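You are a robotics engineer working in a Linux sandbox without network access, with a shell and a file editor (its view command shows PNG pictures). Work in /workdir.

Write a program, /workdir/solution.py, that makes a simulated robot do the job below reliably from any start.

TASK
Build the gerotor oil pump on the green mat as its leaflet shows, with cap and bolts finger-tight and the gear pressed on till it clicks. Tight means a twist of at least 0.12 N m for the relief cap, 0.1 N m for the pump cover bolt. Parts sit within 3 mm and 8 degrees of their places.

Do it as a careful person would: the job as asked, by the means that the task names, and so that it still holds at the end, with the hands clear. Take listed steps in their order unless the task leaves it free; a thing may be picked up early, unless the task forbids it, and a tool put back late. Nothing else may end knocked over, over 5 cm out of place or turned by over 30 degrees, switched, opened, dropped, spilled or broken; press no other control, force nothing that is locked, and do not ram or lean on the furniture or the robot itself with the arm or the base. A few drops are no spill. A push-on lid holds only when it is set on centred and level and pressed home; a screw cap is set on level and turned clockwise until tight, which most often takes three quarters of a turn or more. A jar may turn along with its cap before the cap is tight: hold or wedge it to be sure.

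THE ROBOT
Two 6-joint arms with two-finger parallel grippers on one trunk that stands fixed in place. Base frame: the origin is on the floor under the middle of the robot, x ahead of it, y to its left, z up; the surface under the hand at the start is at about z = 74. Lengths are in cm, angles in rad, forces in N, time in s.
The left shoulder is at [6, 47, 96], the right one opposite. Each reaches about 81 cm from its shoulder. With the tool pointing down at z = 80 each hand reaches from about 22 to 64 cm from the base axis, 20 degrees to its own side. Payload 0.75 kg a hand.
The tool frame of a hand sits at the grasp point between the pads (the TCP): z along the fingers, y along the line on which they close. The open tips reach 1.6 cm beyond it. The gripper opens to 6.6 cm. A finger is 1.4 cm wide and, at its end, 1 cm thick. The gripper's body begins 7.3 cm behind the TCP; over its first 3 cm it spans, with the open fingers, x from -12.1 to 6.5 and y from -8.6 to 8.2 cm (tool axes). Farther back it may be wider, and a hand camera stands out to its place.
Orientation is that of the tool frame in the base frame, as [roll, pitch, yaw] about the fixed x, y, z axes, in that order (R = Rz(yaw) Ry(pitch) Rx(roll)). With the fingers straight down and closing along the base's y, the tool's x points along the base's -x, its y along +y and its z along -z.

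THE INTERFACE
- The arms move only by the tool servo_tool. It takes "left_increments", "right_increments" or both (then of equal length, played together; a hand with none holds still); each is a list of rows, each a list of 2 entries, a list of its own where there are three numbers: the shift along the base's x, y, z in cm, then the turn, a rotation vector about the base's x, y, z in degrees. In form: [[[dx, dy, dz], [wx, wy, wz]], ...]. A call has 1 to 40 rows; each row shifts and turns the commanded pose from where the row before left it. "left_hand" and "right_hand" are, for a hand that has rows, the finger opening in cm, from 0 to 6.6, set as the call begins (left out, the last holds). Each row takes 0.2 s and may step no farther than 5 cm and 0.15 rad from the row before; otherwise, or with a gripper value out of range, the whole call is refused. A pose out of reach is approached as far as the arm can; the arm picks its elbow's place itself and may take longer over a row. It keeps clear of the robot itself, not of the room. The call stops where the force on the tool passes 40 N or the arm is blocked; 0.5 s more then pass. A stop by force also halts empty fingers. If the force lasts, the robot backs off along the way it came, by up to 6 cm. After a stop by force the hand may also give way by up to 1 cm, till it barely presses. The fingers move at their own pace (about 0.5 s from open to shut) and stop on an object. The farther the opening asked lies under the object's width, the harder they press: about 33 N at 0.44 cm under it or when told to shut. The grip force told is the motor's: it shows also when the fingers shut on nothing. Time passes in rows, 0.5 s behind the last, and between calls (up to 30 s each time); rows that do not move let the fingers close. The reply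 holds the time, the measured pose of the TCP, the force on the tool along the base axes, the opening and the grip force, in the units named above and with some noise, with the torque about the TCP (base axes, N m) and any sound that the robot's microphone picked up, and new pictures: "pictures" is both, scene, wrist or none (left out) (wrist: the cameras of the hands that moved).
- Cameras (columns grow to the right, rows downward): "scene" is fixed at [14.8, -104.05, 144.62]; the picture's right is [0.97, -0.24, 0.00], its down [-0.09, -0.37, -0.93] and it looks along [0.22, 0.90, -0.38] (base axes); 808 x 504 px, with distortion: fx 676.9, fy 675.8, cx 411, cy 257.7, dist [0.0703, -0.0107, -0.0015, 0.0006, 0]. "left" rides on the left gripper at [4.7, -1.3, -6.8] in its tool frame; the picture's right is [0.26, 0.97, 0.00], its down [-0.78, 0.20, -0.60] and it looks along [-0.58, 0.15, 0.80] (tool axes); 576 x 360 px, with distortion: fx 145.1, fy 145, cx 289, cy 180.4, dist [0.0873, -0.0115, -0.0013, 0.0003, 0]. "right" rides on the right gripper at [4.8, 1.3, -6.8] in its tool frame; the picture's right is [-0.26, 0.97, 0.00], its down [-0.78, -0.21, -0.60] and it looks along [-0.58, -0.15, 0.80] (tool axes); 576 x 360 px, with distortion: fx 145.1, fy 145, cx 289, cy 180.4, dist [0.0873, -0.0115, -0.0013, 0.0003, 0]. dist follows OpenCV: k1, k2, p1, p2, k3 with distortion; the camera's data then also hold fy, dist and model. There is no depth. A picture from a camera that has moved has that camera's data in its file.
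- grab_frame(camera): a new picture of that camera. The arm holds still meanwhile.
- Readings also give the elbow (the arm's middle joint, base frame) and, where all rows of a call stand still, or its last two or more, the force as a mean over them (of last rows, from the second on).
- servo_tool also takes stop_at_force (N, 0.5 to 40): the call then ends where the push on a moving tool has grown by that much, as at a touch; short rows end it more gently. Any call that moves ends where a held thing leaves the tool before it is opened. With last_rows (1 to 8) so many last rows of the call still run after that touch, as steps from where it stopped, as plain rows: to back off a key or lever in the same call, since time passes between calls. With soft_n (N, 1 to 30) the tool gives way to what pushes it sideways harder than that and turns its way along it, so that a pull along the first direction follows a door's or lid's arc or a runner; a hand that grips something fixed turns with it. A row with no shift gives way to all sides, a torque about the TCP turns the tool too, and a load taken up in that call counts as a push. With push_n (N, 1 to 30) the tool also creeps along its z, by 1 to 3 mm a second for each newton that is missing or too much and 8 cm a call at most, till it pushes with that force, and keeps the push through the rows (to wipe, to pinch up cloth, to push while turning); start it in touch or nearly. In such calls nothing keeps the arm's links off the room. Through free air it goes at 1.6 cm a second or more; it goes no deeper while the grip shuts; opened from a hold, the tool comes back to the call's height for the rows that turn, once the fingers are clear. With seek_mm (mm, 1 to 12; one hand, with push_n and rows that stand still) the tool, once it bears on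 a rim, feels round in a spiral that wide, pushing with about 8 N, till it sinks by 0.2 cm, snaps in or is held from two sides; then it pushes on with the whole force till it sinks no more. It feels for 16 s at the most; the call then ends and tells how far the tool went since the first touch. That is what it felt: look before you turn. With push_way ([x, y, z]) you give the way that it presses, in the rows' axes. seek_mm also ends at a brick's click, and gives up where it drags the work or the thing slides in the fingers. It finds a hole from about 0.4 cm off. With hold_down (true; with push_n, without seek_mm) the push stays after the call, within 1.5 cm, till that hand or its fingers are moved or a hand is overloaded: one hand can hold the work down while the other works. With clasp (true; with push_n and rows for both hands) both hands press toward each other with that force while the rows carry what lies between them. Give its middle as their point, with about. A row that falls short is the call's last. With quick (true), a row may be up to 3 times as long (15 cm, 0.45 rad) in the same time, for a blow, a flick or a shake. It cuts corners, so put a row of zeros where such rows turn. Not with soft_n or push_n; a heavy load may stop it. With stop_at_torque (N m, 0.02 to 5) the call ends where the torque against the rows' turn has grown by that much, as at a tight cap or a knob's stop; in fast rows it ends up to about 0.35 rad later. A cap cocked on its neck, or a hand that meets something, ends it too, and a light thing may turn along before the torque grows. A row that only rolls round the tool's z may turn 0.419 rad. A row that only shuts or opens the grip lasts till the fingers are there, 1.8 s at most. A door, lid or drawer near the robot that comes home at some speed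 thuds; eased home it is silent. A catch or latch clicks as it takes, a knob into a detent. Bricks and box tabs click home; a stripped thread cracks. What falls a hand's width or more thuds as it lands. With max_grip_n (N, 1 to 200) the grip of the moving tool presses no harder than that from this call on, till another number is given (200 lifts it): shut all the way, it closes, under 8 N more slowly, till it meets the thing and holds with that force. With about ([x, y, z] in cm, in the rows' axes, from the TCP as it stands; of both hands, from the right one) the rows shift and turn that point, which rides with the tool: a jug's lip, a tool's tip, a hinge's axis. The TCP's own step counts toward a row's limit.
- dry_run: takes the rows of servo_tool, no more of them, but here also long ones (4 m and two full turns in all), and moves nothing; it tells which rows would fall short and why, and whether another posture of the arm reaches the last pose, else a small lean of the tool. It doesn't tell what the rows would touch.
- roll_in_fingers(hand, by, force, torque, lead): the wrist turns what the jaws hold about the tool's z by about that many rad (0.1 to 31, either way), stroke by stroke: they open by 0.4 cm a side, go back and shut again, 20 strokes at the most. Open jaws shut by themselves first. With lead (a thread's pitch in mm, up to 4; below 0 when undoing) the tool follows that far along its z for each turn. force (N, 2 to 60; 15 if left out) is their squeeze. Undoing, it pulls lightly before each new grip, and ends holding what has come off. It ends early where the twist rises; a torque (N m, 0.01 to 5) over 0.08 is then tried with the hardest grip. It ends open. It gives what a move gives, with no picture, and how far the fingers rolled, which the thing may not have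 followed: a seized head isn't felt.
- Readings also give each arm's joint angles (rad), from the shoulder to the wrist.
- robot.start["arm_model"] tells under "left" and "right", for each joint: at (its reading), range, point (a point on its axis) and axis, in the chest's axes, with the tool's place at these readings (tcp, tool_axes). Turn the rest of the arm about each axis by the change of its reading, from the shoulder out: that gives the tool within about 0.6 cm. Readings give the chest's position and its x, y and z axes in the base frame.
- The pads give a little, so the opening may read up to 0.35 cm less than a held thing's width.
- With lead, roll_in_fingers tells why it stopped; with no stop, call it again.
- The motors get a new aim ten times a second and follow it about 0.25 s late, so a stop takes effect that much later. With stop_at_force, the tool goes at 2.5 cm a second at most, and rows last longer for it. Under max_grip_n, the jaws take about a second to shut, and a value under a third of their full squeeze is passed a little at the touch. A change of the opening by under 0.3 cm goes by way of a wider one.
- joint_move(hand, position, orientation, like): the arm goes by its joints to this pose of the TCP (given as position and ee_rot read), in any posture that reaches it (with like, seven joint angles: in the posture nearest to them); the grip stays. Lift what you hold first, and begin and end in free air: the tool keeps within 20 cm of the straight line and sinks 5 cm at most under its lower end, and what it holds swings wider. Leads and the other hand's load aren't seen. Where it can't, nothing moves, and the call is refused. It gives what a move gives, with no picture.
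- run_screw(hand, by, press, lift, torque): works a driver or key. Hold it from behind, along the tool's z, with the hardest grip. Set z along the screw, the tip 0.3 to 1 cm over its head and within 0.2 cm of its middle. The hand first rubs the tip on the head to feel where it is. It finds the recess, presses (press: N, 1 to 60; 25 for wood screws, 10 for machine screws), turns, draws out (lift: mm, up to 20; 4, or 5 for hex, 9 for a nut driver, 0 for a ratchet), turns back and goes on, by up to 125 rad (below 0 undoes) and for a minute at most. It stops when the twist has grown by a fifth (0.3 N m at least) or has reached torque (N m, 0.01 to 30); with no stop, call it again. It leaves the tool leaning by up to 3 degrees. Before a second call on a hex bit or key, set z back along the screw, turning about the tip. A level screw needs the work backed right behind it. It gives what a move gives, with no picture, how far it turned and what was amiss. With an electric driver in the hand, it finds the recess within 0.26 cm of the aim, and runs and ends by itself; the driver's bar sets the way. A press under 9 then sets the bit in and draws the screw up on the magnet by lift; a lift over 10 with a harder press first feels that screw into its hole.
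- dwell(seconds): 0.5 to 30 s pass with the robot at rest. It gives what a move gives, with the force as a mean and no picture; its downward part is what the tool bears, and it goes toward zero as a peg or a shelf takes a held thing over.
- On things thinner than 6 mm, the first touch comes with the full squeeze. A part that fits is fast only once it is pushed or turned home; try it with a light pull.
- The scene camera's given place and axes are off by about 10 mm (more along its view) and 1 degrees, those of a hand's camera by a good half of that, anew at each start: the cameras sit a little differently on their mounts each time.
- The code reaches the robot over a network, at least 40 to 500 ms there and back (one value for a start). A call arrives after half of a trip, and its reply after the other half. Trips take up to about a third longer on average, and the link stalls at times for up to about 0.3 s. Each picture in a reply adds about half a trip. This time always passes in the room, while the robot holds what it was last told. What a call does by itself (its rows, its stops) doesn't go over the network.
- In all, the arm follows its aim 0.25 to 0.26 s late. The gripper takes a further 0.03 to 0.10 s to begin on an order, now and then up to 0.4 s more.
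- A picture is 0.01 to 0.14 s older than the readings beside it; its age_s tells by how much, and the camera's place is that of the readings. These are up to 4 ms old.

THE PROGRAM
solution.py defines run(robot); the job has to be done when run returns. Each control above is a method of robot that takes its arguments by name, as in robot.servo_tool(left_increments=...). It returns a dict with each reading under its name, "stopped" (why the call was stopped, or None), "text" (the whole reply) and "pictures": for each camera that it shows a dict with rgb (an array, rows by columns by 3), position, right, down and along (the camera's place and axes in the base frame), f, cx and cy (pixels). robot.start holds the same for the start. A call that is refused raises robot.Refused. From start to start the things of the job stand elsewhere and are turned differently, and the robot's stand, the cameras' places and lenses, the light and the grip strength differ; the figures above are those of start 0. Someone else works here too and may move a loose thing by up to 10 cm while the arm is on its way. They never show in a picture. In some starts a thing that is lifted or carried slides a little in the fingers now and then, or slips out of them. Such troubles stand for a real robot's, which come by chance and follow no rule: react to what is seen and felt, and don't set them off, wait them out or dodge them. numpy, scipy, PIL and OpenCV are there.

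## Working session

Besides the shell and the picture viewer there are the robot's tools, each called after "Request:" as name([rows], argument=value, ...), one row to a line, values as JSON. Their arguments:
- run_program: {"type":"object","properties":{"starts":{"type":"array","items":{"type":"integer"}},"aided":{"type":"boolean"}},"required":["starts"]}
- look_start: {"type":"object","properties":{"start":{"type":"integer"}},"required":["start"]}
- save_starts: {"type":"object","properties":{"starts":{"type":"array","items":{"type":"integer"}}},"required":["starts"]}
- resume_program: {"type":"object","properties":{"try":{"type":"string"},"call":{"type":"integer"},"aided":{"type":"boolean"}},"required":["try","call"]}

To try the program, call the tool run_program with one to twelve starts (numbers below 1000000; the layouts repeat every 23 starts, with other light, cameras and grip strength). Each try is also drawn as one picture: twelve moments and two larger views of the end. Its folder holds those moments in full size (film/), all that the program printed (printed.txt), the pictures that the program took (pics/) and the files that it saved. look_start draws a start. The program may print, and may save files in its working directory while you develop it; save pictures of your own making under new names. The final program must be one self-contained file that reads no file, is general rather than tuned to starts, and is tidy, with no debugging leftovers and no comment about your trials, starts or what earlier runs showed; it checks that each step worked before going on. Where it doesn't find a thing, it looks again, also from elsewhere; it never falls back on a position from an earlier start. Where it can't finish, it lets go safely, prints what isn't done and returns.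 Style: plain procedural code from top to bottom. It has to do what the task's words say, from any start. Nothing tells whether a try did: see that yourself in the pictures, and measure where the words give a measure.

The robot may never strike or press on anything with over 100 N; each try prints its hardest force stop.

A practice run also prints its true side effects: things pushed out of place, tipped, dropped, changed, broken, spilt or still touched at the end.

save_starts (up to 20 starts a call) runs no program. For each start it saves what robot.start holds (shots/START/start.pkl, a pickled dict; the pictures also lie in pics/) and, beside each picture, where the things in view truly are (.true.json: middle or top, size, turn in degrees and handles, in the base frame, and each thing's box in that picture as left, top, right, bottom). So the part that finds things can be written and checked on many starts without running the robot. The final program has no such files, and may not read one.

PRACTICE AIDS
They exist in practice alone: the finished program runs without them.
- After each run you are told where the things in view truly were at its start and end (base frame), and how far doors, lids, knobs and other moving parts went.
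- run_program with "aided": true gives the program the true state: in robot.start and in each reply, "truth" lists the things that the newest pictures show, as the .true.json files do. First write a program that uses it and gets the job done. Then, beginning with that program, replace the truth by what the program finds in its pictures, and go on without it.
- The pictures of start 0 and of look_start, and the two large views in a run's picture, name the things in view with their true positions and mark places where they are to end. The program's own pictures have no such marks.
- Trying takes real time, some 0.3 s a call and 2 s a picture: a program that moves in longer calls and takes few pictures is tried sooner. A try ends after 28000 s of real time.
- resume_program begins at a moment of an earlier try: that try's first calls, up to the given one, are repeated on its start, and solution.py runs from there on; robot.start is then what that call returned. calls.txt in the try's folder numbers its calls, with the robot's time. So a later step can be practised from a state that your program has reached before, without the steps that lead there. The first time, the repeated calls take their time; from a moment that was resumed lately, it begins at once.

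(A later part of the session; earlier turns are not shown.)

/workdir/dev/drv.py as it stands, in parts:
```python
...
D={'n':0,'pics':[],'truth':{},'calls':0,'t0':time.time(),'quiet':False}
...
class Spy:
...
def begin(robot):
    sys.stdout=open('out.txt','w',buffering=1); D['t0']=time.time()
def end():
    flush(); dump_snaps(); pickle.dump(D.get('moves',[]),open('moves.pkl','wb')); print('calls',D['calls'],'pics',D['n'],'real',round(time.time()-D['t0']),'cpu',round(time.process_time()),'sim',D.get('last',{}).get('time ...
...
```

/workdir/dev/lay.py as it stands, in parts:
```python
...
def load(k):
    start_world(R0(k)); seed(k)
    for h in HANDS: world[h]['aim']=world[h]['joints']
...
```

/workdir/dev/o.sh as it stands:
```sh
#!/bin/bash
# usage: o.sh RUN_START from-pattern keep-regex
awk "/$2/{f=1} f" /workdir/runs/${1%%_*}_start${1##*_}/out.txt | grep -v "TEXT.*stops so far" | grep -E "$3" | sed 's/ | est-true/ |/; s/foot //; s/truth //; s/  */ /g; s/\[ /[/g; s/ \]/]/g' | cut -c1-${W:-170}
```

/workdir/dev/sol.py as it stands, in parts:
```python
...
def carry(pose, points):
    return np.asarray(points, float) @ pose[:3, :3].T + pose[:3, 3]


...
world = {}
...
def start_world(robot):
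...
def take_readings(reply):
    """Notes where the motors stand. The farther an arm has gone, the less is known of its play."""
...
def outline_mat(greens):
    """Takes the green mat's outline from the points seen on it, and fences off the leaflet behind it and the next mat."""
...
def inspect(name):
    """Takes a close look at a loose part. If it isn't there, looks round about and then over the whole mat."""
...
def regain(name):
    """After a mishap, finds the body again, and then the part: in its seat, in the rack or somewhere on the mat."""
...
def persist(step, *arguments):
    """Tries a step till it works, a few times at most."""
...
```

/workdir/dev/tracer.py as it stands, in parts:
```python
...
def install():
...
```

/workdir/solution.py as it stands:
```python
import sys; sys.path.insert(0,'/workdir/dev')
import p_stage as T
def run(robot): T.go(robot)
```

```bash
cd /workdir; cat dev/t_state.py; sed -n 1,200p dev/tracer.py; W=170 dev/o.sh 035_1024 "outer" "^#|Trouble" | head -40
```

```text
"""load the world of a run at a picture, into the planner mock"""
from mock import *
def rewall():
    P,h=world['mat']; outline_mat(carry(P,[(x*(h[0]-.01),y*(h[1]-.01),0) for x in np.linspace(-1,1,200) for y in np.linspace(-1,1,200)]))
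def state(run,call):
    for f in sorted(glob.glob(f'/workdir/runs/{run[:3]}_start{run[4:]}/snap*.pkl')):
        S=pickle.load(open(f,'rb'))
        if S[-1]['call']>=call: break
    s=[s for s in S if s['call']>=call][0]; load(0); r=world['robot']; world.clear(); world.update(copy.deepcopy(s['after']),robot=r); world.setdefault('barred',[]); world.setdefault('handled',set()); rewall(); return S
def why(n,count=12):
    P=where(n); g=grips_of(n,P); print(n,'at',P[:3,3].round(1),'axis',P[:3,2],'in rack frame',carry(inverse(where('rack')),P[:3,3])[:2].round(1),'main',world['main'])
    for h in HANDS:
        T=P@g; a=awkwardness(h,T); ok=np.flatnonzero(np.isfinite(a)); B=gripper_boxes(opening_for(n)); W=world['walls']; nw=54*36
        if not len(ok): print('   ',h,'dist %.1f none'%from_shoulder(h,P[:3,3])[0]); continue
        S={o:points_on([o]) for o in standing([n])}; S['leaf']=W[:nw]; S['kit']=W[nw:]
        def hit(t):
            r={o:room_round(t,B,p) for o,p in S.items()}; o=min(r,key=r.get); return r[o],'%s%d'%(o[:4],np.argmin([room_round(t,b[None],S[o]) for b in B]))
        R=sorted([(*hit(T[i]),i) for i in ok],reverse=True)
        print('   ',h,'dist %.1f'%from_shoulder(h,P[:3,3])[0],len(ok),' '.join('%.0f/%.0f,%s:%.1f'%(np.degrees(tilt_of(T[i])),np.degrees(facing_of(T[i])),w,r) for r,w,i in R[:count]))
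    p=best_shift(n); print('   plan',p[0],p[1],p[1] and (p[3][:3,3],np.degrees(lean_of(p[3])),np.degrees(tilt_of(P@p[2]))))
"""wraps the main steps of sol with logging"""
from drv import *
import drv, functools
def short(a):
    if isinstance(a,str): return a
    if isinstance(a,np.ndarray) and a.shape==(4,4): return f'{a[:3,3].round(1)}t{np.degrees(min(tilt_of(a),lean_of(a))):.0f}'
    if isinstance(a,float): return f'{a:.2f}'
    return ''
def wrapf(name,after=None,before=True):
    f=getattr(sol,name)
    def g(*a,**k):
        flush()
        if before: print(f"# {name}",*[short(x) for x in a],f"@{D['calls']}")
        r=f(*a,**k); flush()
        if after: after(r,*a)
        return r
    setattr(sol,name,g)
def st(h,t=''):
    r=D['last']; print('  ',t,'tip',carry(where(h),TIP),'Fz',r[h+'_force'][2],'p %.1f'%pressure(h),'tw %.3f lag %.0f'%(twist_of(h,r),100*strain_of(h)),'w',r[h+'_gripper_width'])
def inhand(n): P=world['pose'][n]; print('   in hand',n,P[:3,3],'axis',P[:3,2],'w',world[world['parent'][n]]['opening']); tr(n)
def install():
    wrapf('survey',lambda r:[tr(n) for n in ('body','cover','inner rotor')]); wrapf('choose_arm',lambda r:print('   main',world['main']))
    wrapf('fit'); wrapf('inspect',lambda r,n:tr(n)); wrapf('pick',lambda r,h,n,g:inhand(n)); wrapf('put',lambda r,h,n,p:tr(n)); wrapf('insert',lambda r,n:tr(n,'body'))
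    wrapf('check_hold',lambda r,v,n:(r or print('   not seen in hand',n),inhand(n)),False); wrapf('lower',lambda r,h,g,*a:print('   lowered %.2f'%r,'miss',miss_of(h,g,*a[:1])[:2],'p %.1f'%pressure(h)),False)
    wrapf('check_home',lambda r,n,*a:(print('   seated',r,world['pose'][n][:3,3],'lean %.0f yaw %.0f'%(np.degrees(lean_of(world['pose'][n])),np.degrees(yaw_of(world['pose'][n])))),tr(n,'body')))
    wrapf('screw_in',lambda r,n:tr(n,'body')); wrapf('press_on',lambda r,n:tr(n,'body')); wrapf('back_off'); wrapf('set_down'); wrapf('note_miss'); wrapf('regain',lambda r,n:(print('   regained',n,world['parent'][n],where(n)[:3,3]),tr(n,'body'))); wrapf('true_up',lambda r,n:tr(n,'body'))
    wrapf('take_hold',lambda r,h,n:(st(h,'hold %s z %.2f'%(r,world['pose'][n][2,3])),tr(n,'body')),False); wrapf('tighten',lambda r,h:print('   tight',r))
    wrapf('roll',lambda r,h,a,p=1,*x:st(h,'stroke' if p>.05 else 'creep %.0f'%(1000*world[h]['joints'][5])) if p<.2 else None,False)
    wrapf('spot',lambda r,v,n,*a:print('   spot',n,*['%.2f%s'%(m,short(p)) for i,(m,p) in enumerate(r) if not any(rests_alike(n,p,q,.8) for _,q in r[:i])]) if r or 'mat' in world else None,False)
    _p=print
    def trouble(*a):
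        flush(); _p(*a,f"@{D['calls']}")
        if 'slipped' in str(a[-1]): _p('    lost at',carry(where(world['working']),TIP),'body',where('body')[:2,3],'t',D['last']['time'])
        if a[0]=='Trouble:': _p('    at',' < '.join(f.name for f in traceback.extract_tb(sys.exc_info()[2])[::-1] if f.name not in('g','persist')))
    sol.print=trouble
def go(robot):
    begin(robot); install()
    try: sol.run(Spy(robot))
    except Exception: traceback.print_exc(file=sys.stdout)
    finally: end()
# choose_arm @32
# inspect body @32
# fit outer rotor @36
# inspect outer rotor @36
# pick right outer rotor [0.2 0. 2.6]t0 @40
Trouble: the outer rotor slipped out of the fingers @58
# back_off @58
# regain outer rotor @62
# inspect outer rotor @66
# fit outer rotor @74
# inspect outer rotor @74
# pick right outer rotor [0.2 -0.1 2.6]t0 @78
# insert outer rotor @110
# set_down right outer rotor @130
# put right outer rotor [38.2 -29.4 74.]t0 @130
Trouble: the outer rotor was not seen to sit well in the fingers @144
# back_off @144
# regain outer rotor @148
# fit outer rotor @152
# inspect outer rotor @152
# pick right outer rotor [0.2 -0.1 2.6]t0 @156
# insert outer rotor @172
Trouble: the outer rotor slipped out of the fingers @176
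# back_off @176
# regain outer rotor @180
# check_home outer rotor 0.20 @184
# inspect outer rotor @199
Trouble: the outer rotor was not found @245
# back_off @245
# regain outer rotor @249
# inspect outer rotor @253
Trouble: the outer rotor was not found @303
# back_off @303
# regain outer rotor @307
# inspect outer rotor @311
Trouble: the outer rotor was not found @368
# back_off @368
# regain outer rotor @372
# inspect outer rotor @376
Trouble: the outer rotor was not found @426
```

```bash
cd /workdir; cat src/s9z_run.py; W=200 dev/o.sh 037_1027 "#" "^#|Trouble" | head -70
```

```text
# ---------------------------------------------------------------- the steps of the leaflet

PITCH, FLAT = 0.125, np.pi / 3
# How far above its seat a part stands before it is screwed or pressed home.
PROUD = {"cap": 0.7, "bolt": 0.72, "gear": 0.3}


def home_of(name):
    return np.array(SEATS[name] if world["parent"][name] == "body" else RACK_HOLES[name][:3, 3])


def height_of(name):
    """How far a part stands above its seat or its hole in the rack."""
    return world["pose"][name][2, 3] - home_of(name)[2]


def stand_home(name, height, yaw, spin):
    """Takes a part to stand upright in its seat or hole, turned by about this yaw and no higher than it can."""
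    proud = PROUD.get(kind_of(name), 0) * (world["parent"][name] == "body")
    pose = upright(*home_of(name) + UP * np.clip(height, 0, 1.1 * proud), yaw)
    set_node(name, world["parent"][name], pose, [0.03, 0.03, 0.03 + 0.08 * proud, 0.003, 0.003, spin])


def shows_home(view, name):
    """Whether a picture shows a part where it is believed to stand on the body or in the rack.
    Only its inner edges count, as the body's own outline looks like that of the cover or a rotor."""
    if not measure(view, world["parent"][name]):
        return False
    share = paint_share(view, name, view["back"] @ relate(view["hand"], name)[0])
    if name == "plunger":
        return share > 0.06
    if not measure_turned(view, name) or share < 0.3 or lean_of(world["pose"][name]) > 0.15:
        return False
    pose, edges = view["back"] @ relate(view["hand"], name)[0], edges_of(view, name)
    score = fit_pose(view, pose, edges[np.hypot(edges[:, 0], edges[:, 1]) < 2.4], 1e4 * np.eye(6), pose, (1.5,))["score"]
    return score > 0.42 and -0.3 < height_of(name) < 0.3 + 1.5 * PROUD.get(kind_of(name), 0)


def check_home(name, slack=0.05):
    """Looks for a part in its seat or hole, give or take some slack, from where the hand is and then from elsewhere."""
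    parent, pose, eyes = world["parent"][name], world["pose"][name], []
    for attempt in range(4):
        set_node(name, parent, pose, [slack, slack, 0.15 + slack, slack / 4, slack / 4, 0.06])
        if parent == "body":
            doubt("body", np.multiply([0.15, 0.15, 0, 0, 0, 0.03], 1 + attempt))
        view = view_of(top_of(name), 11, eyes) if attempt else picture_by(world["working"])
        if view is not None and shows_home(view, name):
            stand_home(name, height_of(name), yaw_of(world["pose"][name]), 0.02)
            return True
    return False


def regain(name):
    """After a mishap, finds the body again, and then the part: in its seat, in the rack or somewhere on the mat."""
    doubt("body", [0.3, 0.3, 0, 0, 0, 0.06])
    view = view_of(top_of("body"), 15)
    if world["parent"]["cover"] == "body":
        doubt("cover", [0, 0, 0, 0, 0, 0.03])
    if view is None or match(view, "body")["score"] < 0.6 or "body" not in measure_all(view):
        inspect("body") if children_of("body") else place_body()
    if world["parent"][name] in HANDS or (world["parent"][name] is None and name not in world["astray"]):
        return
    last, proud = where(name), frame(UP * PROUD.get(kind_of(name), 0))
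    homes = {"body": proud @ seats_of(name)[0], "rack": RACK_HOLES.get(name), world["parent"][name]: world["pose"][name]}
    for parent in ("body", "rack"):
        if homes.get(parent) is not None and length(gap(where(parent) @ homes[parent], last)[:2]) < 6:
            set_node(name, parent, homes[parent], np.zeros(6))
            if check_home(name, 0.2):
                return
    stand(name, upright(*last[:2, 3], MAT, yaw_of(last)), (1.0, 0.2))
    world["astray"].add(name)


def over_head(hand, name):
    """The tool straight over a part on the body, with the wrist's axis on the seat's, the fingers on two flats,
    and the camera above the body, or one of its ears, as far as the wrist allows."""
    x, y, z = SEATS[name]
    tips = carry(where("body"), (x, y, z + height_of(name) + HOLDS[kind_of(name)][0]))
    bearing = from_shoulder(hand, tips)[1]
    outward = wrap(yaw_of(where("body")) + np.arctan2(y, x) - bearing, 2 * np.pi if x or y else np.pi)
    facing = bearing + np.clip(outward, -1.8, 1.8)
    return tool_pose(tips, facing + wrap(yaw_of(where(name)) - facing, FLAT)) @ frame((0.25, 0, 0))


def tip_height(hand):
    """How far the fingertips are above the body's foot."""
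    return carry(relate("body", hand)[0], TIP)[2]


def reach_down(hand, name):
    call_on(hand)
    travel(hand, raised(hand, over_head(hand, name), 3.5), opening_for(name))
    expect(hand, "body", 0.15)
    move(hand, raised(hand, over_head(hand, name), 1.8), pace=1)
    expect(hand, "body", 0.03)
    descend(hand, name, over_head(hand, name), 1.8)


def take_hold(hand, name):
    """Shuts the fingers on a part that stands on the body. Tells whether they have it where they should."""
    width = HOLDS[kind_of(name)][1]
    drive(hand, [pressing_aim(hand, 0)] * 3, 0)
    return width - 0.35 < world[hand]["opening"] < 1.12 * width


def release(hand, name):
    press(hand, 0)
    pause(hand, 3, opening_for(name))


def roll(hand, angle, pace=0.35, sink=0.0, **options):
    """Turns the wrist, counterclockwise from above, while the hand sinks by so much."""
    aim = world[hand]["aim"]
    change = ROLL * angle + np.linalg.solve(rates_at(hand), np.r_[-sink * UP, 0, 0, 0])
    return drive(hand, np.linspace(aim, aim + change, 2 + int(abs(angle) / pace))[1:], **options)


def twist_of(hand, reply):
    """The torque with which the hand turns clockwise."""
    return -float(np.dot(reply[hand + "_ft_torque"], world[hand]["read"][:3, 2]))


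def strain_of(hand):
    """The same torque, judged by how far the wrist trails its aim."""
    return 10 * (world[hand]["joints"] - world[hand]["aim"])[5]


def tighten(hand):
    """Turns on in small steps. Tells whether the twist that the screw takes comes to well over finger-tight.
    Pressing shifts the torque's reading, so only its rise counts. The turning ends before the head rolls in the fingers."""
    restate(hand, world[hand]["joints"])
    press(hand, 14)
    rest = twist_of(hand, pause(hand, 3)) - strain_of(hand)
    twists, opening = [0.0] * 10, world[hand]["opening"]
    for step in range(16):
        twists.append((twist_of(hand, roll(hand, -0.03, 0.02)) - rest + strain_of(hand)) / 2)
        if max(np.mean(twists[-3:]) - 0.27, np.mean(twists[-6:]) - 0.22, np.mean(twists[-10:]) - 0.18) > 0:
            return True
        if world[hand]["opening"] > opening + 0.1 or (step > 6 and np.mean(twists[-5:]) < 0.12):
            break
    return np.convolve(twists, np.full(4, 0.25)).max() > 0.18


def stroke(hand, name):
    """Turns a cap or bolt that is in the fingers by two thirds of a turn, or till it is tight, and tells if it is.
    The hand presses down on it so that the body doesn't turn along. Fingertips that rub on the body prove nothing."""
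    rest = twist_of(hand, press(hand, 11))
    start = world[hand]["joints"][5]
    reply = roll(hand, -4 * FLAT, 0.105, 2 / 3 * PITCH, stop_at_torque=0.08)
    resisted = (reply["stopped"] or twist_of(hand, reply) > rest + 0.13) and world[hand]["opening"] > 0.9
    tight = resisted and tighten(hand) and tip_height(hand) > TOWER_TOP + 0.2
    height = height_of(name) + (world[hand]["joints"][5] - start) * PITCH / (2 * np.pi)
    stand_home(name, height, facing_of(where(hand)) - yaw_of(where("body")), 0.1)
    return tight


def note_miss(hand, name):
    """What a failed grip tells of a cap or bolt: the fingers were above its head, on a bolt's flange or on the cap's corners."""
    tips, height, opening = tip_height(hand) - SEATS[name][2], height_of(name), world[hand]["opening"]
    if opening < 0.9:
        height = min(height, tips - shape_of(name)["bounds"][1, 2])
    elif opening < 1.75:
        height = max(height, tips - 0.15)
    stand_home(name, height, yaw_of(world["pose"][name]) + FLAT / 3 * (opening > 1.75), 0.15)


def follow_body(hand, name, most):
    """Measures the body, which may have turned along with a screw by up to some angle. Tells whether it is seen."""
    view, pivot, yaws = picture_by(hand), frame(SEATS[name]), np.arange(0, most, 0.07)
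    doubt("body", [0.15, 0.15, 0, 0, 0, 0.04], pivot=SEATS[name])
    steps = [pivot @ upright(0, 0, 0, -yaw) @ inverse(pivot) for yaw in yaws]
    return measure_among(view, "body", steps, yaws / 10) and "body" in measure_all(view)


def screw_in(name):
    hand, arm = world["main"], world[world["main"]]
    reach_down(hand, name)
    for _ in range(26):
        roll(hand, FLAT * np.floor((2.8 - arm["aim"][5]) / FLAT))
        gripped = take_hold(hand, name)
        tight = gripped and stroke(hand, name)
        if not gripped:
            note_miss(hand, name)
        release(hand, name)
        if tight:
            withdraw(hand)
            follow_body(hand, name, 0.6)
            if check_home(name) and height_of(name) < 0.35:
                return
            raise RuntimeError(f"the {name} is stuck above its seat")
        roll(hand, joints_for(hand, over_head(hand, name))[5] - arm["aim"][5])
        if gripped and (follow_body(hand, name, 0.1) or follow_body(hand, name, 0.6)):
            settle(hand, over_head(hand, name), tolerance=0.12, level=0.12, tries=3)
        else:
            reach_down(hand, name)
    raise RuntimeError(f"the {name} did not come tight")


def skew_of(name):
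    return wrap(yaw_of(world["pose"][name]), np.pi)


def true_up(name):
    """Turns the cover on the shaft till its holes stand over those of the body.
    It may turn as the fingers shut, so it is measured while they hold it."""
    hand = world["main"]
    for allowed in (0.035, 0.035, 0.05, 0.07, 0.09):
        if abs(skew_of(name)) < allowed:
            return
        reach_down(hand, name)
        for _ in range(4 * take_hold(hand, name)):
            view = picture_by(hand)
            if not measure_turned(view, name) or name not in measure_all(view) or abs(skew_of(name)) < 0.015:
                break
            turn_joints(hand, -skew_of(name) * ROLL, free=False)
            stand_home(name, 0, yaw_of(world["pose"][name]) - skew_of(name), 0.02)
        release(hand, name)
        withdraw(hand)
        if not check_home(name):
            break
    raise RuntimeError(f"the {name} is not in line with the body")


def press_on(name):
    """Presses the gear down its shaft till it clicks."""
    hand = world["main"]
    reach_down(hand, name)
    if take_hold(hand, name):
        for force in (8, 13, 18, 18):
            press(hand, force)
    release(hand, name)
    withdraw(hand)
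    if "snap" not in world["heard"] or not check_home(name):
        raise RuntimeError(f"the {name} did not click")


def fit(name):
    """Does one step of the leaflet, from whatever state an earlier attempt at it has left."""
    if name == "cap" and world["parent"]["spring"] != "body":
        fit("spring")
    if world["parent"][name] != "body":
        if world["parent"][name] != world["main"]:
            fetch(name)
        world["heard"] = ""
        seat = insert(name)
        let_go(world["main"], name, "body", frame(UP * PROUD.get(kind_of(name), 0)) @ seat)
        if name == "bolt 1" and abs(skew_of("cover")) > 0.045:
            true_up("cover")
        if not check_home(name):
            raise RuntimeError(f"the {name} is not seen in its seat")
    finish = {"cap": screw_in, "cover": true_up, "bolt": screw_in, "gear": press_on}.get(kind_of(name))
    if finish:
        finish(name)


def back_off(for_good=False):
    """After a mishap the hand lets go of anything that it isn't carrying and rises.
    It sets down what it carries, unless that is a part which can't stand and will be tried again."""
    hand = world["working"]
    if hand is None:
        return
    press(hand, 0)
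    pause(hand, 3, None if children_of(hand) else max(2.5, world[hand]["opening"] + 0.8))
    for name in children_of(hand):
        draw_in(hand, name, drags_for(hand, name, where(hand)))
    withdraw(hand, (2, 7), 1.5)
    for name in children_of(hand):
        if for_good or can_stand(name) or hand != world["main"] or lying(where(name)):
            set_down(hand, name)


def persist(step, *arguments):
    """Tries a step till it works, a few times at most."""
    for attempt in range(12):
        try:
            if attempt:
                back_off()
                if step is fit:
                    regain(*arguments)
                if arguments == ("cap",) and world["parent"]["cap"] != "body":
                    regain("spring")
                for name in world["astray"] & set(children_of(None)):
                    inspect(name)
            step(*arguments)
            return True
        except Exception as trouble:
            print("Trouble:", trouble)
    return False


def run(robot):
    start_world(robot)
    steps = [("finding the kit", survey), ("placing the body", place_body)]
    steps += [(f"fitting the {name}", fit, name) for name in SEATS]
    while steps and persist(*steps[0][1:]):
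        steps.pop(0)
    if steps:
        persist(back_off, True)
    if world["working"] is not None:
        persist(park, world["working"])
    print("Not done: " + ", ".join(step[0] for step in steps) + "." if steps else "The pump is built.")
# survey @0
# choose_arm @32
# inspect body @32
# inspect cover @36
# inspect cap @40
# pick left cap [-0.3 0. 2.7]t21 @43
# put left cap [34.4 17.6 74.]t0 @66
# inspect body @81
# inspect cover @85
# pick left cover [0.1 -0.2 2.5]t0 @89
# put left cover [55.1 22. 74.]t0 @106
# inspect body @121
# pick left body [-1.8 2.9 3.3]t27 @125
# put left body [42.7 20.4 74.]t0 @143
# inspect body @159
# fit outer rotor @163
# inspect outer rotor @163
# pick left outer rotor [-0.1 -0.2 2.6]t0 @167
# insert outer rotor @187
# check_home outer rotor @203
# fit inner rotor @204
# pick left inner rotor [0.2 -0. 3.8]t0 @204
# insert inner rotor @225
# check_home inner rotor @243
# fit plunger @244
# inspect plunger @244
# pick right plunger [-0.4 -0.3 2.6]t27 @248
# put right plunger [42.5 6.7 74.]t0 @267
# inspect plunger @285
# pick left plunger [0.1 -0.1 2.5]t0 @288
# insert plunger @308
# check_home plunger @328
```

```bash
cd /workdir; cat dev/drv.py | head -120; W=170 dev/o.sh 035_1024 "@172" "." | head -40; sed -n 170,200p runs/035_start1024/calls.txt | cut -c1-140; ls dev/*resum* dev/p_*.py
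```

```text
"""dev driver: wraps sol with logging"""
import sys,pickle,time,copy,traceback,importlib
import numpy as np, cv2
import sol
from sol import *
np.set_printoptions(suppress=True,precision=2,linewidth=220)
D={'n':0,'pics':[],'truth':{},'calls':0,'t0':time.time(),'quiet':False}
NAMES={'pump body':'body','outer rotor':'outer rotor','inner rotor with shaft':'inner rotor','pump cover':'cover','brass relief plunger':'plunger','red relief spring':'spring','relief cap':'cap','drive gear':'gear'}
MID={'body':(0,1.025,2.0),'outer rotor':(0,0,.7),'inner rotor':(0,0,2.2),'cover':(0,0,1),'plunger':(0,0,.8),'spring':(0,0,1.2),'cap':(0,0,.95),'gear':(0,0,.9),'bolt 1':(0,0,-.2),'bolt 2':(0,0,-.2)}
def note_truth(r):
    for t in r.get('truth') or []:
        n=NAMES.get(t['name'])
        if t['name']=='pump cover bolt':
            c=[b for b in('bolt 1','bolt 2') if known(b)]
            if len(c)==2: n=min(c,key=lambda b:length(where(b)[:3,3]-t['centre']))
        if n: D['truth'][n]=dict(t,call=D['calls'])
def true_pose(n,t=None):
    t=t or D['truth'][n]
    return upright(*t['centre'],np.radians(t['yaw']+(30 if n.startswith(('cap','bolt')) else 0)))@frame(-np.array(MID[n]))
def tr(*names):
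    for n in names:
        if n in D['truth'] and known(n):
            t=D['truth'][n]; W=where(n)
            print('   truth',n,t['centre'],'yaw',t['yaw'],'tilt',t['tilt'],'foot',t['foot_top_z'],'| est-true',carry(W,MID[n])-t['centre'],'yaw',round(np.degrees(wrap(yaw_of(W)-yaw_of(true_pose(n)))),1),'lean',round(np.degrees(lean_of(W)),1),'(stale)' if t['call']<D['calls'] else '')
class Spy:
    def __init__(s,r): s.r=r; s.start=r.start; s.Refused=r.Refused
    def __getattr__(s,control):
        def f(**k):
            flush(); r=getattr(s.r,control)(**k); D['calls']+=1; D['last']=r; note_truth(r)
            D.setdefault('moves',[]).append((D['calls'],r.get('time'),{x:v for x,v in k.items() if 'incre' not in x},{h:(np.copy(world[h]['aim']),world[h]['joints'].copy(),world[h]['sag'].copy(),world[h]['band'].copy(),r.get(h+'_force'),r.get(h+'_gripper_width'),r.get(h+'_gripper_force')) for h in HANDS}))
            if r.get('stopped'): print('   STOP',D['calls'],r['stopped'][:110])
            t=[l for l in r['text'].split('\n') if not l.startswith(('left_','right_','chest','time','stopped','stops so far','left joints allow','right joints allow')) and 'picture' not in l and 'truth' not in l[:8] and l.strip()]
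            if t: print('   TEXT',D['calls'],' | '.join(t)[:160])
            return r
        return f
_match=sol.match
def match(view,name,farthest=45):
    f=_match(view,name,farthest); view.setdefault('log',[]).append(f"{name}:{f['score']:.2f}/{f['count']:.0f}/{f.get('strain',0):.0f}"); return f
sol.match=match
_hv=sol.hand_view
def hand_view(hand,picture):
    flush(); reply=D.get('last',{})
    v=_hv(hand,picture); D['view']=v; v['n']=D['n']; D['n']+=1; v['call']=D['calls']
    D['snap']=D.get('snap',[]); D['snap'].append({'hand':hand,'picture':picture,'world':snap(),'call':D['calls'],'truth':reply.get('truth')})
    return v
sol.hand_view=hand_view
def snap(): return {k:(x if k=='walls' else copy.deepcopy(x)) for k,x in world.items() if k!='robot'}
def flush():
    v=D.pop('view',None)
    if v is None: return
    print(f"  pic {v['n']} call {v['call']} {v['hand']}",' '.join(x for x in v.get('log',[])[-14:] if not x.endswith(':0.00/0/0') and (not D.get('only') or x.split(':')[0] in D['only'])))
    D['snap'][-1]['after']=snap()
_tr=sol.take_readings
def take_readings(r):
    flush(); _tr(r)
sol.take_readings=take_readings
def dump_snaps():
    S=D.get('snap',[])
    for s in S:
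        p=dict(s['picture']); p['rgb']=cv2.imencode('.png',np.asarray(p['rgb']))[1]; s['picture']=p
    for i in range(0,len(S),40): pickle.dump(S[i:i+40],open(f'snap{i//40:02d}.pkl','wb'))
def load_snaps(run):
    import glob,os
    d=glob.glob(f'/workdir/runs/*{run}')[-1]
    if os.path.exists(d+'/snap.pkl'): return pickle.load(open(d+'/snap.pkl','rb'))
    S=[s for f in sorted(glob.glob(d+'/snap*.pkl')) for s in pickle.load(open(f,'rb'))]
    for s in S: s['picture']['rgb']=cv2.imdecode(s['picture']['rgb'],1)
    return S
def begin(robot):
    sys.stdout=open('out.txt','w',buffering=1); D['t0']=time.time()
def end():
    flush(); dump_snaps(); pickle.dump(D.get('moves',[]),open('moves.pkl','wb')); print('calls',D['calls'],'pics',D['n'],'real',round(time.time()-D['t0']),'cpu',round(time.process_time()),'sim',D.get('last',{}).get('time'))
def truth_init(robot):
    T=robot.start['truth']; s=[1,1,.02,.002,.002,.1]
    for t in T:
        if t['name'] in NAMES: n=NAMES[t['name']]; set_node(n,None,true_pose(n,t),s)
def seed(start):
    st=pickle.load(open(f'/workdir/shots/{start%23}/start.pkl','rb'))
    import json,glob
    seen={}
    for f in sorted(glob.glob(f'/workdir/shots/{start%23}/pics/*.true.json')):
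        d=json.load(open(f)); d=d if isinstance(d,list) else d.get('things',d)
        for t in d: seen[(t['name'],tuple(t['centre']))]=t
    s=[.3,.3,.02,.002,.002,.05]
    for t in seen.values():
        if t['name'] in NAMES: n=NAMES[t['name']]; set_node(n,None,true_pose(n,t),s)
    i=where('inner rotor')[:3,3]
    for k,t in enumerate(sorted([t for t in seen.values() if t['name']=='pump cover bolt'],key=lambda t:length(i-t['centre']))): set_node(f'bolt {k+1}',None,true_pose('bolt 1',t),s)
    set_node('rack',None,upright(i[0],i[1],74,yaw_of(where('spring'))),s)
    for n,h in RACK_HOLES.items(): set_node(n,'rack',h,[.08,.08,.03,.003,.003,.05])
    outline_mat(carry(where('rack'),[(x,y,0) for x in (-6.5,35.5) for y in (-6,33)]*2))
def start_no():
    import os; return int(os.getcwd().split('start')[-1].split('_')[0])
def resume(robot,run,call):
    import glob
    S=pickle.load(open(glob.glob(f'/workdir/runs/*{run}/snap.pkl')[-1],'rb')); s=[s for s in S if s['call']<=call][-1]
    world.clear(); world.update(s['after'],robot=robot); D['calls']=call; sol.take_readings(robot.start); D['last']=robot.start
# insert outer rotor @172
 STOP 175 stopped in row 8 (right hand): the held thing left the tool; the commanded pose is now the measured one
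Trouble: the outer rotor slipped out of the fingers @176
 lost at [44.23 -18.91 78.16] body [45.69 -16.16] t 241.2
 at drive < turn_joints < move < travel < insert < fit
# back_off @176
# regain outer rotor @180
 pic 35 call 184 right body:0.87/355/0 body:0.87/355/0 outer rotor:0.38/113/9 cover:0.81/116/0 cap:0.69/103/0 inner rotor:0.61/69/0 rack:0.52/149/0 gear:0.73/13/0 plunger
# check_home outer rotor 0.20 @184
 pic 36 call 185 right body:0.66/431/0 outer rotor:0.56/188/4 outer rotor:0.55/183/4 outer rotor:0.59/184/3 outer rotor:0.57/185/4 outer rotor:0.56/187/3 outer rotor:0.56
 pic 37 call 189 right body:0.63/480/0 outer rotor:0.56/210/2 outer rotor:0.57/211/2 outer rotor:0.57/212/2 outer rotor:0.56/213/2 outer rotor:0.53/213/2 outer rotor:0.52
 pic 38 call 194 right body:0.61/599/1 outer rotor:0.51/220/2 outer rotor:0.50/216/3 outer rotor:0.54/210/2 outer rotor:0.55/210/2 outer rotor:0.49/218/3 outer rotor:0.51
 pic 39 call 199 right body:0.57/546/0 outer rotor:0.45/225/3 outer rotor:0.47/222/3 outer rotor:0.47/212/3 outer rotor:0.46/222/3 outer rotor:0.45/222/3 outer rotor:0.50
 seated False [0.46 -0.22 1.71] lean 0 yaw -24
 outer rotor [43.6, -23.4, 76.8] yaw 151.0 tilt 90 [72.9, 80.7] | [1.95 6.74 -0.37] yaw 105.7 lean 0.3 
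 body [46.5, -16.1, 76.0] yaw -79.0 tilt 0 [74.0, 78.1] | [0.18 0.12 0.02] yaw -0.5 lean 0.1 
 regained outer rotor None [44.31 -18.85 74.]
 outer rotor [43.6, -23.4, 76.8] yaw 151.0 tilt 90 [72.9, 80.7] | [0.71 4.55 -2.1] yaw -91.0 lean 0.0 
 body [46.5, -16.1, 76.0] yaw -79.0 tilt 0 [74.0, 78.1] | [0.18 0.12 0.02] yaw -0.5 lean 0.1 
# inspect outer rotor @199
 pic 40 call 203 right body:0.79/348/0 cover:0.85/96/0 gear:0.76/54/0 rack:0.35/5/0 cap:0.45/111/1 plunger:0.74/25/0
 spot outer rotor
 pic 41 call 207 right body:0.81/430/1 cover:0.81/22/0 gear:0.72/161/3 rack:0.64/242/0 inner rotor:0.66/65/0 bolt 1:0.71/10/0 plunger:0.65/41/0 spring:0.66/21/0
 spot outer rotor
 pic 42 call 211 right body:0.86/287/0 cover:0.81/63/0 gear:0.66/39/0 rack:0.56/455/1 cap:0.77/56/0 inner rotor:0.55/159/0 bolt 1:0.70/47/0 bolt 2:0.75/43/1 plunger:0.81/
 spot outer rotor
 pic 43 call 215 right body:0.81/295/0 cover:0.80/26/0 gear:0.81/224/2 rack:0.71/209/0 cap:0.82/85/1 inner rotor:0.66/46/0 bolt 1:0.71/19/0 plunger:0.67/26/0 spring:0.91/
 spot outer rotor
 pic 44 call 219 right body:0.86/391/0 gear:0.77/23/1 rack:0.74/205/1 cap:0.70/34/0 bolt 2:0.76/44/1 plunger:0.69/38/0 spring:0.72/23/0
 spot outer rotor
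 pic 45 call 223 right body:0.84/394/1 gear:0.63/165/0 rack:0.74/177/1 cap:0.86/46/0 bolt 2:0.58/34/0 spring:0.73/31/0
 spot outer rotor 0.59[43.4 -23.1 75.9]t44
 pic 46 call 227 right body:0.80/269/0 cover:0.87/31/0 gear:0.72/68/0 rack:0.51/94/0 cap:0.81/78/0 bolt 1:0.50/18/0 plunger:0.76/20/0
 spot outer rotor
 pic 47 call 231 right body:0.84/303/0 cover:0.86/19/0 gear:0.77/245/1 rack:0.69/225/1 cap:0.86/107/0 inner rotor:0.74/57/0 bolt 1:0.63/22/0 bolt 2:0.67/4/0 plunger:0.70/
 spot outer rotor
 pic 48 call 235 right body:0.85/194/0 cover:0.83/39/0 gear:0.64/23/0 rack:0.62/216/0 cap:0.76/33/0 bolt 2:0.69/21/0 plunger:0.79/11/0 spring:0.76/17/0
 spot outer rotor
 pic 49 call 238 right body:0.90/241/0 cover:0.81/69/0 rack:0.73/437/0 cap:0.32/41/0 inner rotor:0.72/99/0 bolt 1:0.73/26/0 bolt 2:0.73/49/0 spring:0.71/33/0
 spot outer rotor
170 234.2 s servo_tool
171 235.4 s servo_tool
172 236.2 s servo_tool
173 237.2 s joint_move
174 238.0 s servo_tool
175 240.3 s servo_tool
176 241.2 s joint_move
177 242.2 s servo_tool
178 243.6 s servo_tool
179 244.6 s servo_tool
180 246.2 s servo_tool
181 247.1 s joint_move
182 248.1 s servo_tool
183 248.9 s servo_tool
184 249.7 s servo_tool
185 250.8 s servo_tool
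186 252.2 s joint_move
187 253.0 s servo_tool
188 254.6 s servo_tool
189 255.4 s servo_tool
190 256.9 s joint_move
191 257.9 s servo_tool
192 262.5 s servo_tool
193 263.3 s servo_tool
194 264.1 s servo_tool
195 265.8 s joint_move
196 266.9 s servo_tool
197 270.7 s servo_tool
198 271.7 s servo_tool
199 272.5 s servo_tool
200 274.0 s joint_move
dev/p_stage.py
dev/p_trunk.pyls: cannot access 'dev/*resum*': No such file or directory
```

```bash
cd /workdir; cat > dev/p_resume.py <<'EOF'
from tracer import *
import glob
def load_state(robot,run,call):
    for f in sorted(glob.glob(f'/workdir/runs/{run}/snap*.pkl')):
        S=pickle.load(open(f,'rb'))
        if S[-1]['call']>=call: break
    s=[s for s in S if s['call']==call][0]
    start_world(robot); world.update(copy.deepcopy(s['after']),robot=robot)
    P,h=world['mat']; outline_mat(carry(P,[(x*(h[0]-.01),y*(h[1]-.01),0) for x in np.linspace(-1,1,200) for y in np.linspace(-1,1,200)]))
    D['calls']=call; sol.take_readings(robot.start); D['last']=robot.start
def job(robot):
    load_state(robot,'035_start1024',184)
    world['handled'].add('outer rotor')
    try:
        sol.regain('outer rotor'); sol.inspect('outer rotor')
    except RuntimeError as e: print('first',e)
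    print('DONE',sol.persist(sol.fit,'outer rotor'))
def go(robot):
    begin(robot); install()
    try: job(Spy(robot))
    except Exception: traceback.print_exc(file=sys.stdout)
    finally: end()
EOF
sed -i 's/p_stage/p_resume/' solution.py; cat solution.py; grep -n "def start_world" -A22 dev/sol.py
```

```text
import sys; sys.path.insert(0,'/workdir/dev')
import p_resume as T
def run(robot): T.go(robot)
569:def start_world(robot):
570-    world.clear()
571-    world.update(robot=robot, parent={}, pose={}, spread=np.zeros((6 * len(NODES),) * 2), walls=np.zeros((0, 3)),
572-                 working=None, heard="", astray=set(), handled=set(), failed=[], barred=[], cleared=[], balked=[])
573-    for hand in HANDS:
574-        told = inverse(read_pose(robot.start, hand)) @ make_view(robot.start["pictures"][hand])["told"]
575-        world[hand] = {"chain": make_chain(robot.start, hand), "mount": told, "error": np.zeros(6), "sag": np.zeros(6),
576-                       "band": BAND, "aim": None}
577-        doubt_arm(hand)
578-    take_readings(robot.start)
579-
580-
581-def take_readings(reply):
582-    """Notes where the motors stand. The farther an arm has gone, the less is known of its play."""
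583-    for hand in HANDS:
584-        arm = world[hand]
585-        pose, arm["angles"] = read_pose(reply, hand), reply[hand + "_joint angles"]
586-        rough = np.array(arm["angles"])[JOINTS] * arm["chain"]["signs"]
587-        joints = solve_joints(arm["chain"], pose, rough)
588-        keep = np.exp(-length(gap(arm.get("read", pose), pose) * [1, 1, 1, 10, 10, 10]) / 10)
589-        arm.update(read=pose, joints=rough if joints is None else joints, opening=reply[hand + "_gripper_width"])
590-        name = hand + " play"
591-        world["pose"][name] = nudge(keep * difference(np.eye(4), world["pose"][name]))
```

Request:
resume_program(try="035_start1024", call=184, aided=true)

```text
start 1024: the program ran to its end; ended at 248 s after 0 calls; force stops 0; side effects: none; picture: runs/038_start1024/film.png
truly, at the start (base frame, cm): pump body middle [46.5, -16.1, 76.0], turned -79.0 degrees; outer rotor middle [41.7, -1.8, 74.7], turned -163.0 degrees; inner rotor with shaft middle [32.5, 0.1, 78.2], turned -65.0 degrees; pump cover middle [55.4, -0.1, 75.0], turned -22.0 degrees; brass relief plunger middle [63.7, -11.7, 74.8], turned -17.0 degrees; red relief spring middle [32.5, -19.5, 76.1], turned -90.0 degrees; pump cover bolt middle [32.5, -8.0, 75.8], turned -90.0 degrees; pump cover bolt middle [32.5, -13.5, 75.8], turned -90.0 degrees; relief cap middle [47.2, -26.4, 74.9], turned 2.0 degrees; drive gear middle [61.9, -20.1, 74.9], turned -52.0 degrees; fuel injector middle [37.8, -42.2, 78.3], turned -90.0 degrees; injector grommet middle [31.0, -41.8, 74.7], turned -90.0 degrees; fuel injector middle [37.8, -47.2, 78.3], turned -90.0 degrees; injector grommet middle [31.0, -46.8, 74.7], turned -90.0 degrees; fuel injector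 middle [37.8, -52.2, 78.3], turned -90.0 degrees; injector grommet middle [31.0, -51.8, 74.7], turned -90.0 degrees
truly, at the end (base frame, cm): pump body middle [46.5, -16.1, 76.0], turned -79.0 degrees; outer rotor middle [44.5, -20.5, 77.5], turned -158.0 degrees; inner rotor with shaft middle [32.5, 0.1, 78.2], turned -65.0 degrees; pump cover middle [55.4, -0.1, 75.0], turned -22.0 degrees; brass relief plunger middle [63.7, -11.7, 74.8], turned -17.0 degrees; red relief spring middle [32.5, -19.5, 76.1], turned -90.0 degrees; pump cover bolt middle [32.5, -8.0, 75.8], turned -90.0 degrees; pump cover bolt middle [32.5, -13.5, 75.8], turned -90.0 degrees; relief cap middle [47.2, -26.4, 74.9], turned 2.0 degrees; drive gear middle [61.9, -20.1, 74.9], turned -52.0 degrees; fuel injector middle [37.8, -42.2, 78.3], turned -90.0 degrees; oil pump leaflet middle [77.9, -13.4, 95.3], turned -89.0 degrees; injector grommet middle [31.0, -41.8, 74.7], turned -90.0 degrees; fuel injector middle [37.8, -47.2, 78.3], turned -90.0 degrees; injector grommet middle [31.0, -46.8, 74.7], turned -90.0 degrees; fuel injector middle [37.8, -52.2, 78.3], turned -90.0 degrees
```

```bash
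cd /workdir; ls runs/038_start1024; cat runs/038_start1024/out.txt | cut -c1-200 | head -30; cat runs/038_start1024/printed.txt | head; tail -5 runs/038_start1024/calls.txt
```

```text
calls.txt
film
film.png
moves.pkl
out.txt
pics
printed.txt
solution.py
Traceback (most recent call last):
  File "/workdir/dev/p_resume.py", line 20, in go
    try: job(Spy(robot))
         ~~~^^^^^^^^^^^^
  File "/workdir/dev/p_resume.py", line 12, in job
    load_state(robot,'035_start1024',184)
    ~~~~~~~~~~^^^^^^^^^^^^^^^^^^^^^^^^^^^
  File "/workdir/dev/p_resume.py", line 8, in load_state
    start_world(robot); world.update(copy.deepcopy(s['after']),robot=robot)
    ~~~~~~~~~~~^^^^^^^
  File "/workdir/dev/sol.py", line 574, in start_world
    told = inverse(read_pose(robot.start, hand)) @ make_view(robot.start["pictures"][hand])["told"]
                                                             ~~~~~~~~~~~~~~~~~~~~~~~^^^^^^
KeyError: 'left'
calls 0 pics 0 real 0 cpu 2 sim None
180 244.6 s servo_tool
181 245.5 s joint_move
182 246.5 s servo_tool
183 247.3 s servo_tool
184 248.1 s servo_tool
```

```bash
cd /workdir; sed -i "s/    start_world(robot); world.update(copy.deepcopy(s\['after'\]),robot=robot)/    world.clear(); world.update(copy.deepcopy(s['after']),robot=robot); world.setdefault('barred',[]); world.setdefault('handled',set())/" dev/p_resume.py; grep -n "world.clear" dev/p_resume.py
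```

```text
8:    world.clear(); world.update(copy.deepcopy(s['after']),robot=robot); world.setdefault('barred',[]); world.setdefault('handled',set())
```

Request:
resume_program(try="035_start1024", call=184, aided=true)

```text
start 1024: the program ran to its end; ended at 1824 s after 824 calls; force stops 0; side effects: none; picture: runs/039_start1024/film.png
truly, at the start (base frame, cm): pump body middle [46.5, -16.1, 76.0], turned -79.0 degrees; outer rotor middle [41.7, -1.8, 74.7], turned -163.0 degrees; inner rotor with shaft middle [32.5, 0.1, 78.2], turned -65.0 degrees; pump cover middle [55.4, -0.1, 75.0], turned -22.0 degrees; brass relief plunger middle [63.7, -11.7, 74.8], turned -17.0 degrees; red relief spring middle [32.5, -19.5, 76.1], turned -90.0 degrees; pump cover bolt middle [32.5, -8.0, 75.8], turned -90.0 degrees; pump cover bolt middle [32.5, -13.5, 75.8], turned -90.0 degrees; relief cap middle [47.2, -26.4, 74.9], turned 2.0 degrees; drive gear middle [61.9, -20.1, 74.9], turned -52.0 degrees; fuel injector middle [37.8, -42.2, 78.3], turned -90.0 degrees; injector grommet middle [31.0, -41.8, 74.7], turned -90.0 degrees; fuel injector middle [37.8, -47.2, 78.3], turned -90.0 degrees; injector grommet middle [31.0, -46.8, 74.7], turned -90.0 degrees; fuel injector middle [37.8, -52.2, 78.3], turned -90.0 degrees; injector grommet middle [31.0, -51.8, 74.7], turned -90.0 degrees
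truly, at the end (base frame, cm): pump body middle [46.5, -16.1, 76.0], turned -79.0 degrees; outer rotor middle [45.5, -16.5, 76.1], turned 164.0 degrees; inner rotor with shaft middle [32.5, 0.1, 78.2], turned -65.0 degrees; pump cover middle [55.4, -0.1, 75.0], turned -22.0 degrees; brass relief plunger middle [63.7, -11.7, 74.8], turned -17.0 degrees; red relief spring middle [32.5, -19.5, 76.1], turned -90.0 degrees; pump cover bolt middle [32.5, -8.0, 75.8], turned -90.0 degrees; pump cover bolt middle [32.5, -13.5, 75.8], turned -90.0 degrees; relief cap middle [47.2, -26.4, 74.9], turned 2.0 degrees; drive gear middle [61.9, -20.1, 74.9], turned -52.0 degrees; fuel injector middle [37.8, -42.2, 78.3], turned -90.0 degrees; injector grommet middle [31.0, -41.8, 74.7], turned -90.0 degrees; oil pump leaflet middle [77.9, -13.4, 95.3], turned -89.0 degrees; fuel injector middle [37.8, -47.2, 78.3], turned -90.0 degrees; injector grommet middle [31.0, -46.8, 74.7], turned -90.0 degrees; fuel injector middle [37.8, -52.2, 78.3], turned -90.0 degrees
```

```bash
cd /workdir; W=170 dev/o.sh 039_1024 "." "^#|Trouble|first|DONE|truth outer|outer rotor \[" | head -70; tail -2 runs/039_start1024/out.txt | cut -c1-200
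```

```text
# regain outer rotor @184
# check_home outer rotor 0.20 @187
 outer rotor [44.5, -20.5, 77.5] yaw -158.0 tilt 0 [76.8, 78.2] | [1.23 4.08 -1.4] yaw 78.5 lean 0.1 
 outer rotor [44.5, -20.5, 77.5] yaw -158.0 tilt 0 [76.8, 78.2] | [1.23 4.07 -2.8] yaw 78.4 lean 0.0 
# inspect outer rotor @200
first the outer rotor was not found
# fit outer rotor @247
# inspect outer rotor @247
Trouble: the outer rotor was not found @297
# back_off @297
# regain outer rotor @301
# check_home outer rotor 0.20 @305
 outer rotor [44.5, -20.5, 77.5] yaw -158.0 tilt 0 [76.8, 78.2] | [1.31 3.84 -1.02] yaw 89.1 lean 0.4 
 outer rotor [44.5, -20.5, 77.5] yaw -158.0 tilt 0 [76.8, 78.2] | [-1.14 -0.5 -2.8] yaw -152.6 lean 0.0 
# inspect outer rotor @323
Trouble: the outer rotor was not found @378
# back_off @378
# regain outer rotor @382
# check_home outer rotor 0.20 @386
 outer rotor [44.5, -20.5, 77.5] yaw -158.0 tilt 0 [76.8, 78.2] | [1.16 4.01 -1.41] yaw 78.4 lean 0.1 
 outer rotor [44.5, -20.5, 77.5] yaw -158.0 tilt 0 [76.8, 78.2] | [-1.13 -0.47 -2.8] yaw -151.7 lean 0.0 
# inspect outer rotor @404
Trouble: the outer rotor was not found @451
# back_off @451
# regain outer rotor @455
 outer rotor [44.5, -20.5, 77.5] yaw -158.0 tilt 0 [76.8, 78.2] | [2.68 -2.11 -2.8] yaw -134.7 lean 0.0 
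# inspect outer rotor @459
Trouble: the outer rotor was not found @500
# back_off @500
# regain outer rotor @504
 outer rotor [44.5, -20.5, 77.5] yaw -158.0 tilt 0 [76.8, 78.2] | [2.68 -2.11 -2.8] yaw -134.7 lean 0.0 
# inspect outer rotor @508
Trouble: the outer rotor was not found @549
# back_off @549
# regain outer rotor @553
 outer rotor [44.5, -20.5, 77.5] yaw -158.0 tilt 0 [76.8, 78.2] | [2.68 -2.11 -2.8] yaw -134.7 lean 0.0 
# inspect outer rotor @557
Trouble: the outer rotor was not found @606
# back_off @606
# regain outer rotor @610
# check_home outer rotor 0.20 @614
 outer rotor [44.5, -20.5, 77.5] yaw -158.0 tilt 0 [76.8, 78.2] | [1.13 4.1 -1.4] yaw 78.3 lean 0.1 
 outer rotor [44.5, -20.5, 77.5] yaw -158.0 tilt 0 [76.8, 78.2] | [-1.59 -0.58 -2.8] yaw -151.5 lean 0.0 
# inspect outer rotor @632
Trouble: the outer rotor was not found @680
# back_off @680
# regain outer rotor @684
# check_home outer rotor 0.20 @688
 outer rotor [44.5, -20.5, 77.5] yaw -158.0 tilt 0 [76.8, 78.2] | [1.11 4.09 -1.4] yaw 78.3 lean 0.1 
 outer rotor [44.5, -20.5, 77.5] yaw -158.0 tilt 0 [76.8, 78.2] | [0.85 0.3 -2.8] yaw 71.6 lean 0.0 
# inspect outer rotor @706
Trouble: the outer rotor was not found @753
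# back_off @753
# regain outer rotor @757
# check_home outer rotor 0.20 @761
 outer rotor [44.5, -20.5, 77.5] yaw -158.0 tilt 0 [76.8, 78.2] | [1.13 4.05 -1.4] yaw 78.4 lean 0.1 
 outer rotor [44.5, -20.5, 77.5] yaw -158.0 tilt 0 [76.8, 78.2] | [-1.56 -0.54 -2.8] yaw -152.0 lean 0.0 
# inspect outer rotor @779
Trouble: the outer rotor was not found @842
# back_off @842
# regain outer rotor @846
 outer rotor [44.5, -20.5, 77.5] yaw -158.0 tilt 0 [76.8, 78.2] | [2.6 -2.15 -2.8] yaw -134.3 lean 0.0 
# inspect outer rotor @850
Trouble: the outer rotor was not found @892
# back_off @892
# regain outer rotor @896
 outer rotor [44.5, -20.5, 77.5] yaw -158.0 tilt 0 [76.8, 78.2] | [2.6 -2.15 -2.8] yaw -134.3 lean 0.0 
# inspect outer rotor @900
 outer rotor [44.2, -22.4, 76.2] yaw -173.0 tilt 41 [73.2, 79.3] | [0. 0.11 0.18] yaw 79.2 lean 42.6 
# fit outer rotor @915
DONE True
calls 1008 pics 180 real 1566 cpu 153 sim 1824.1
```

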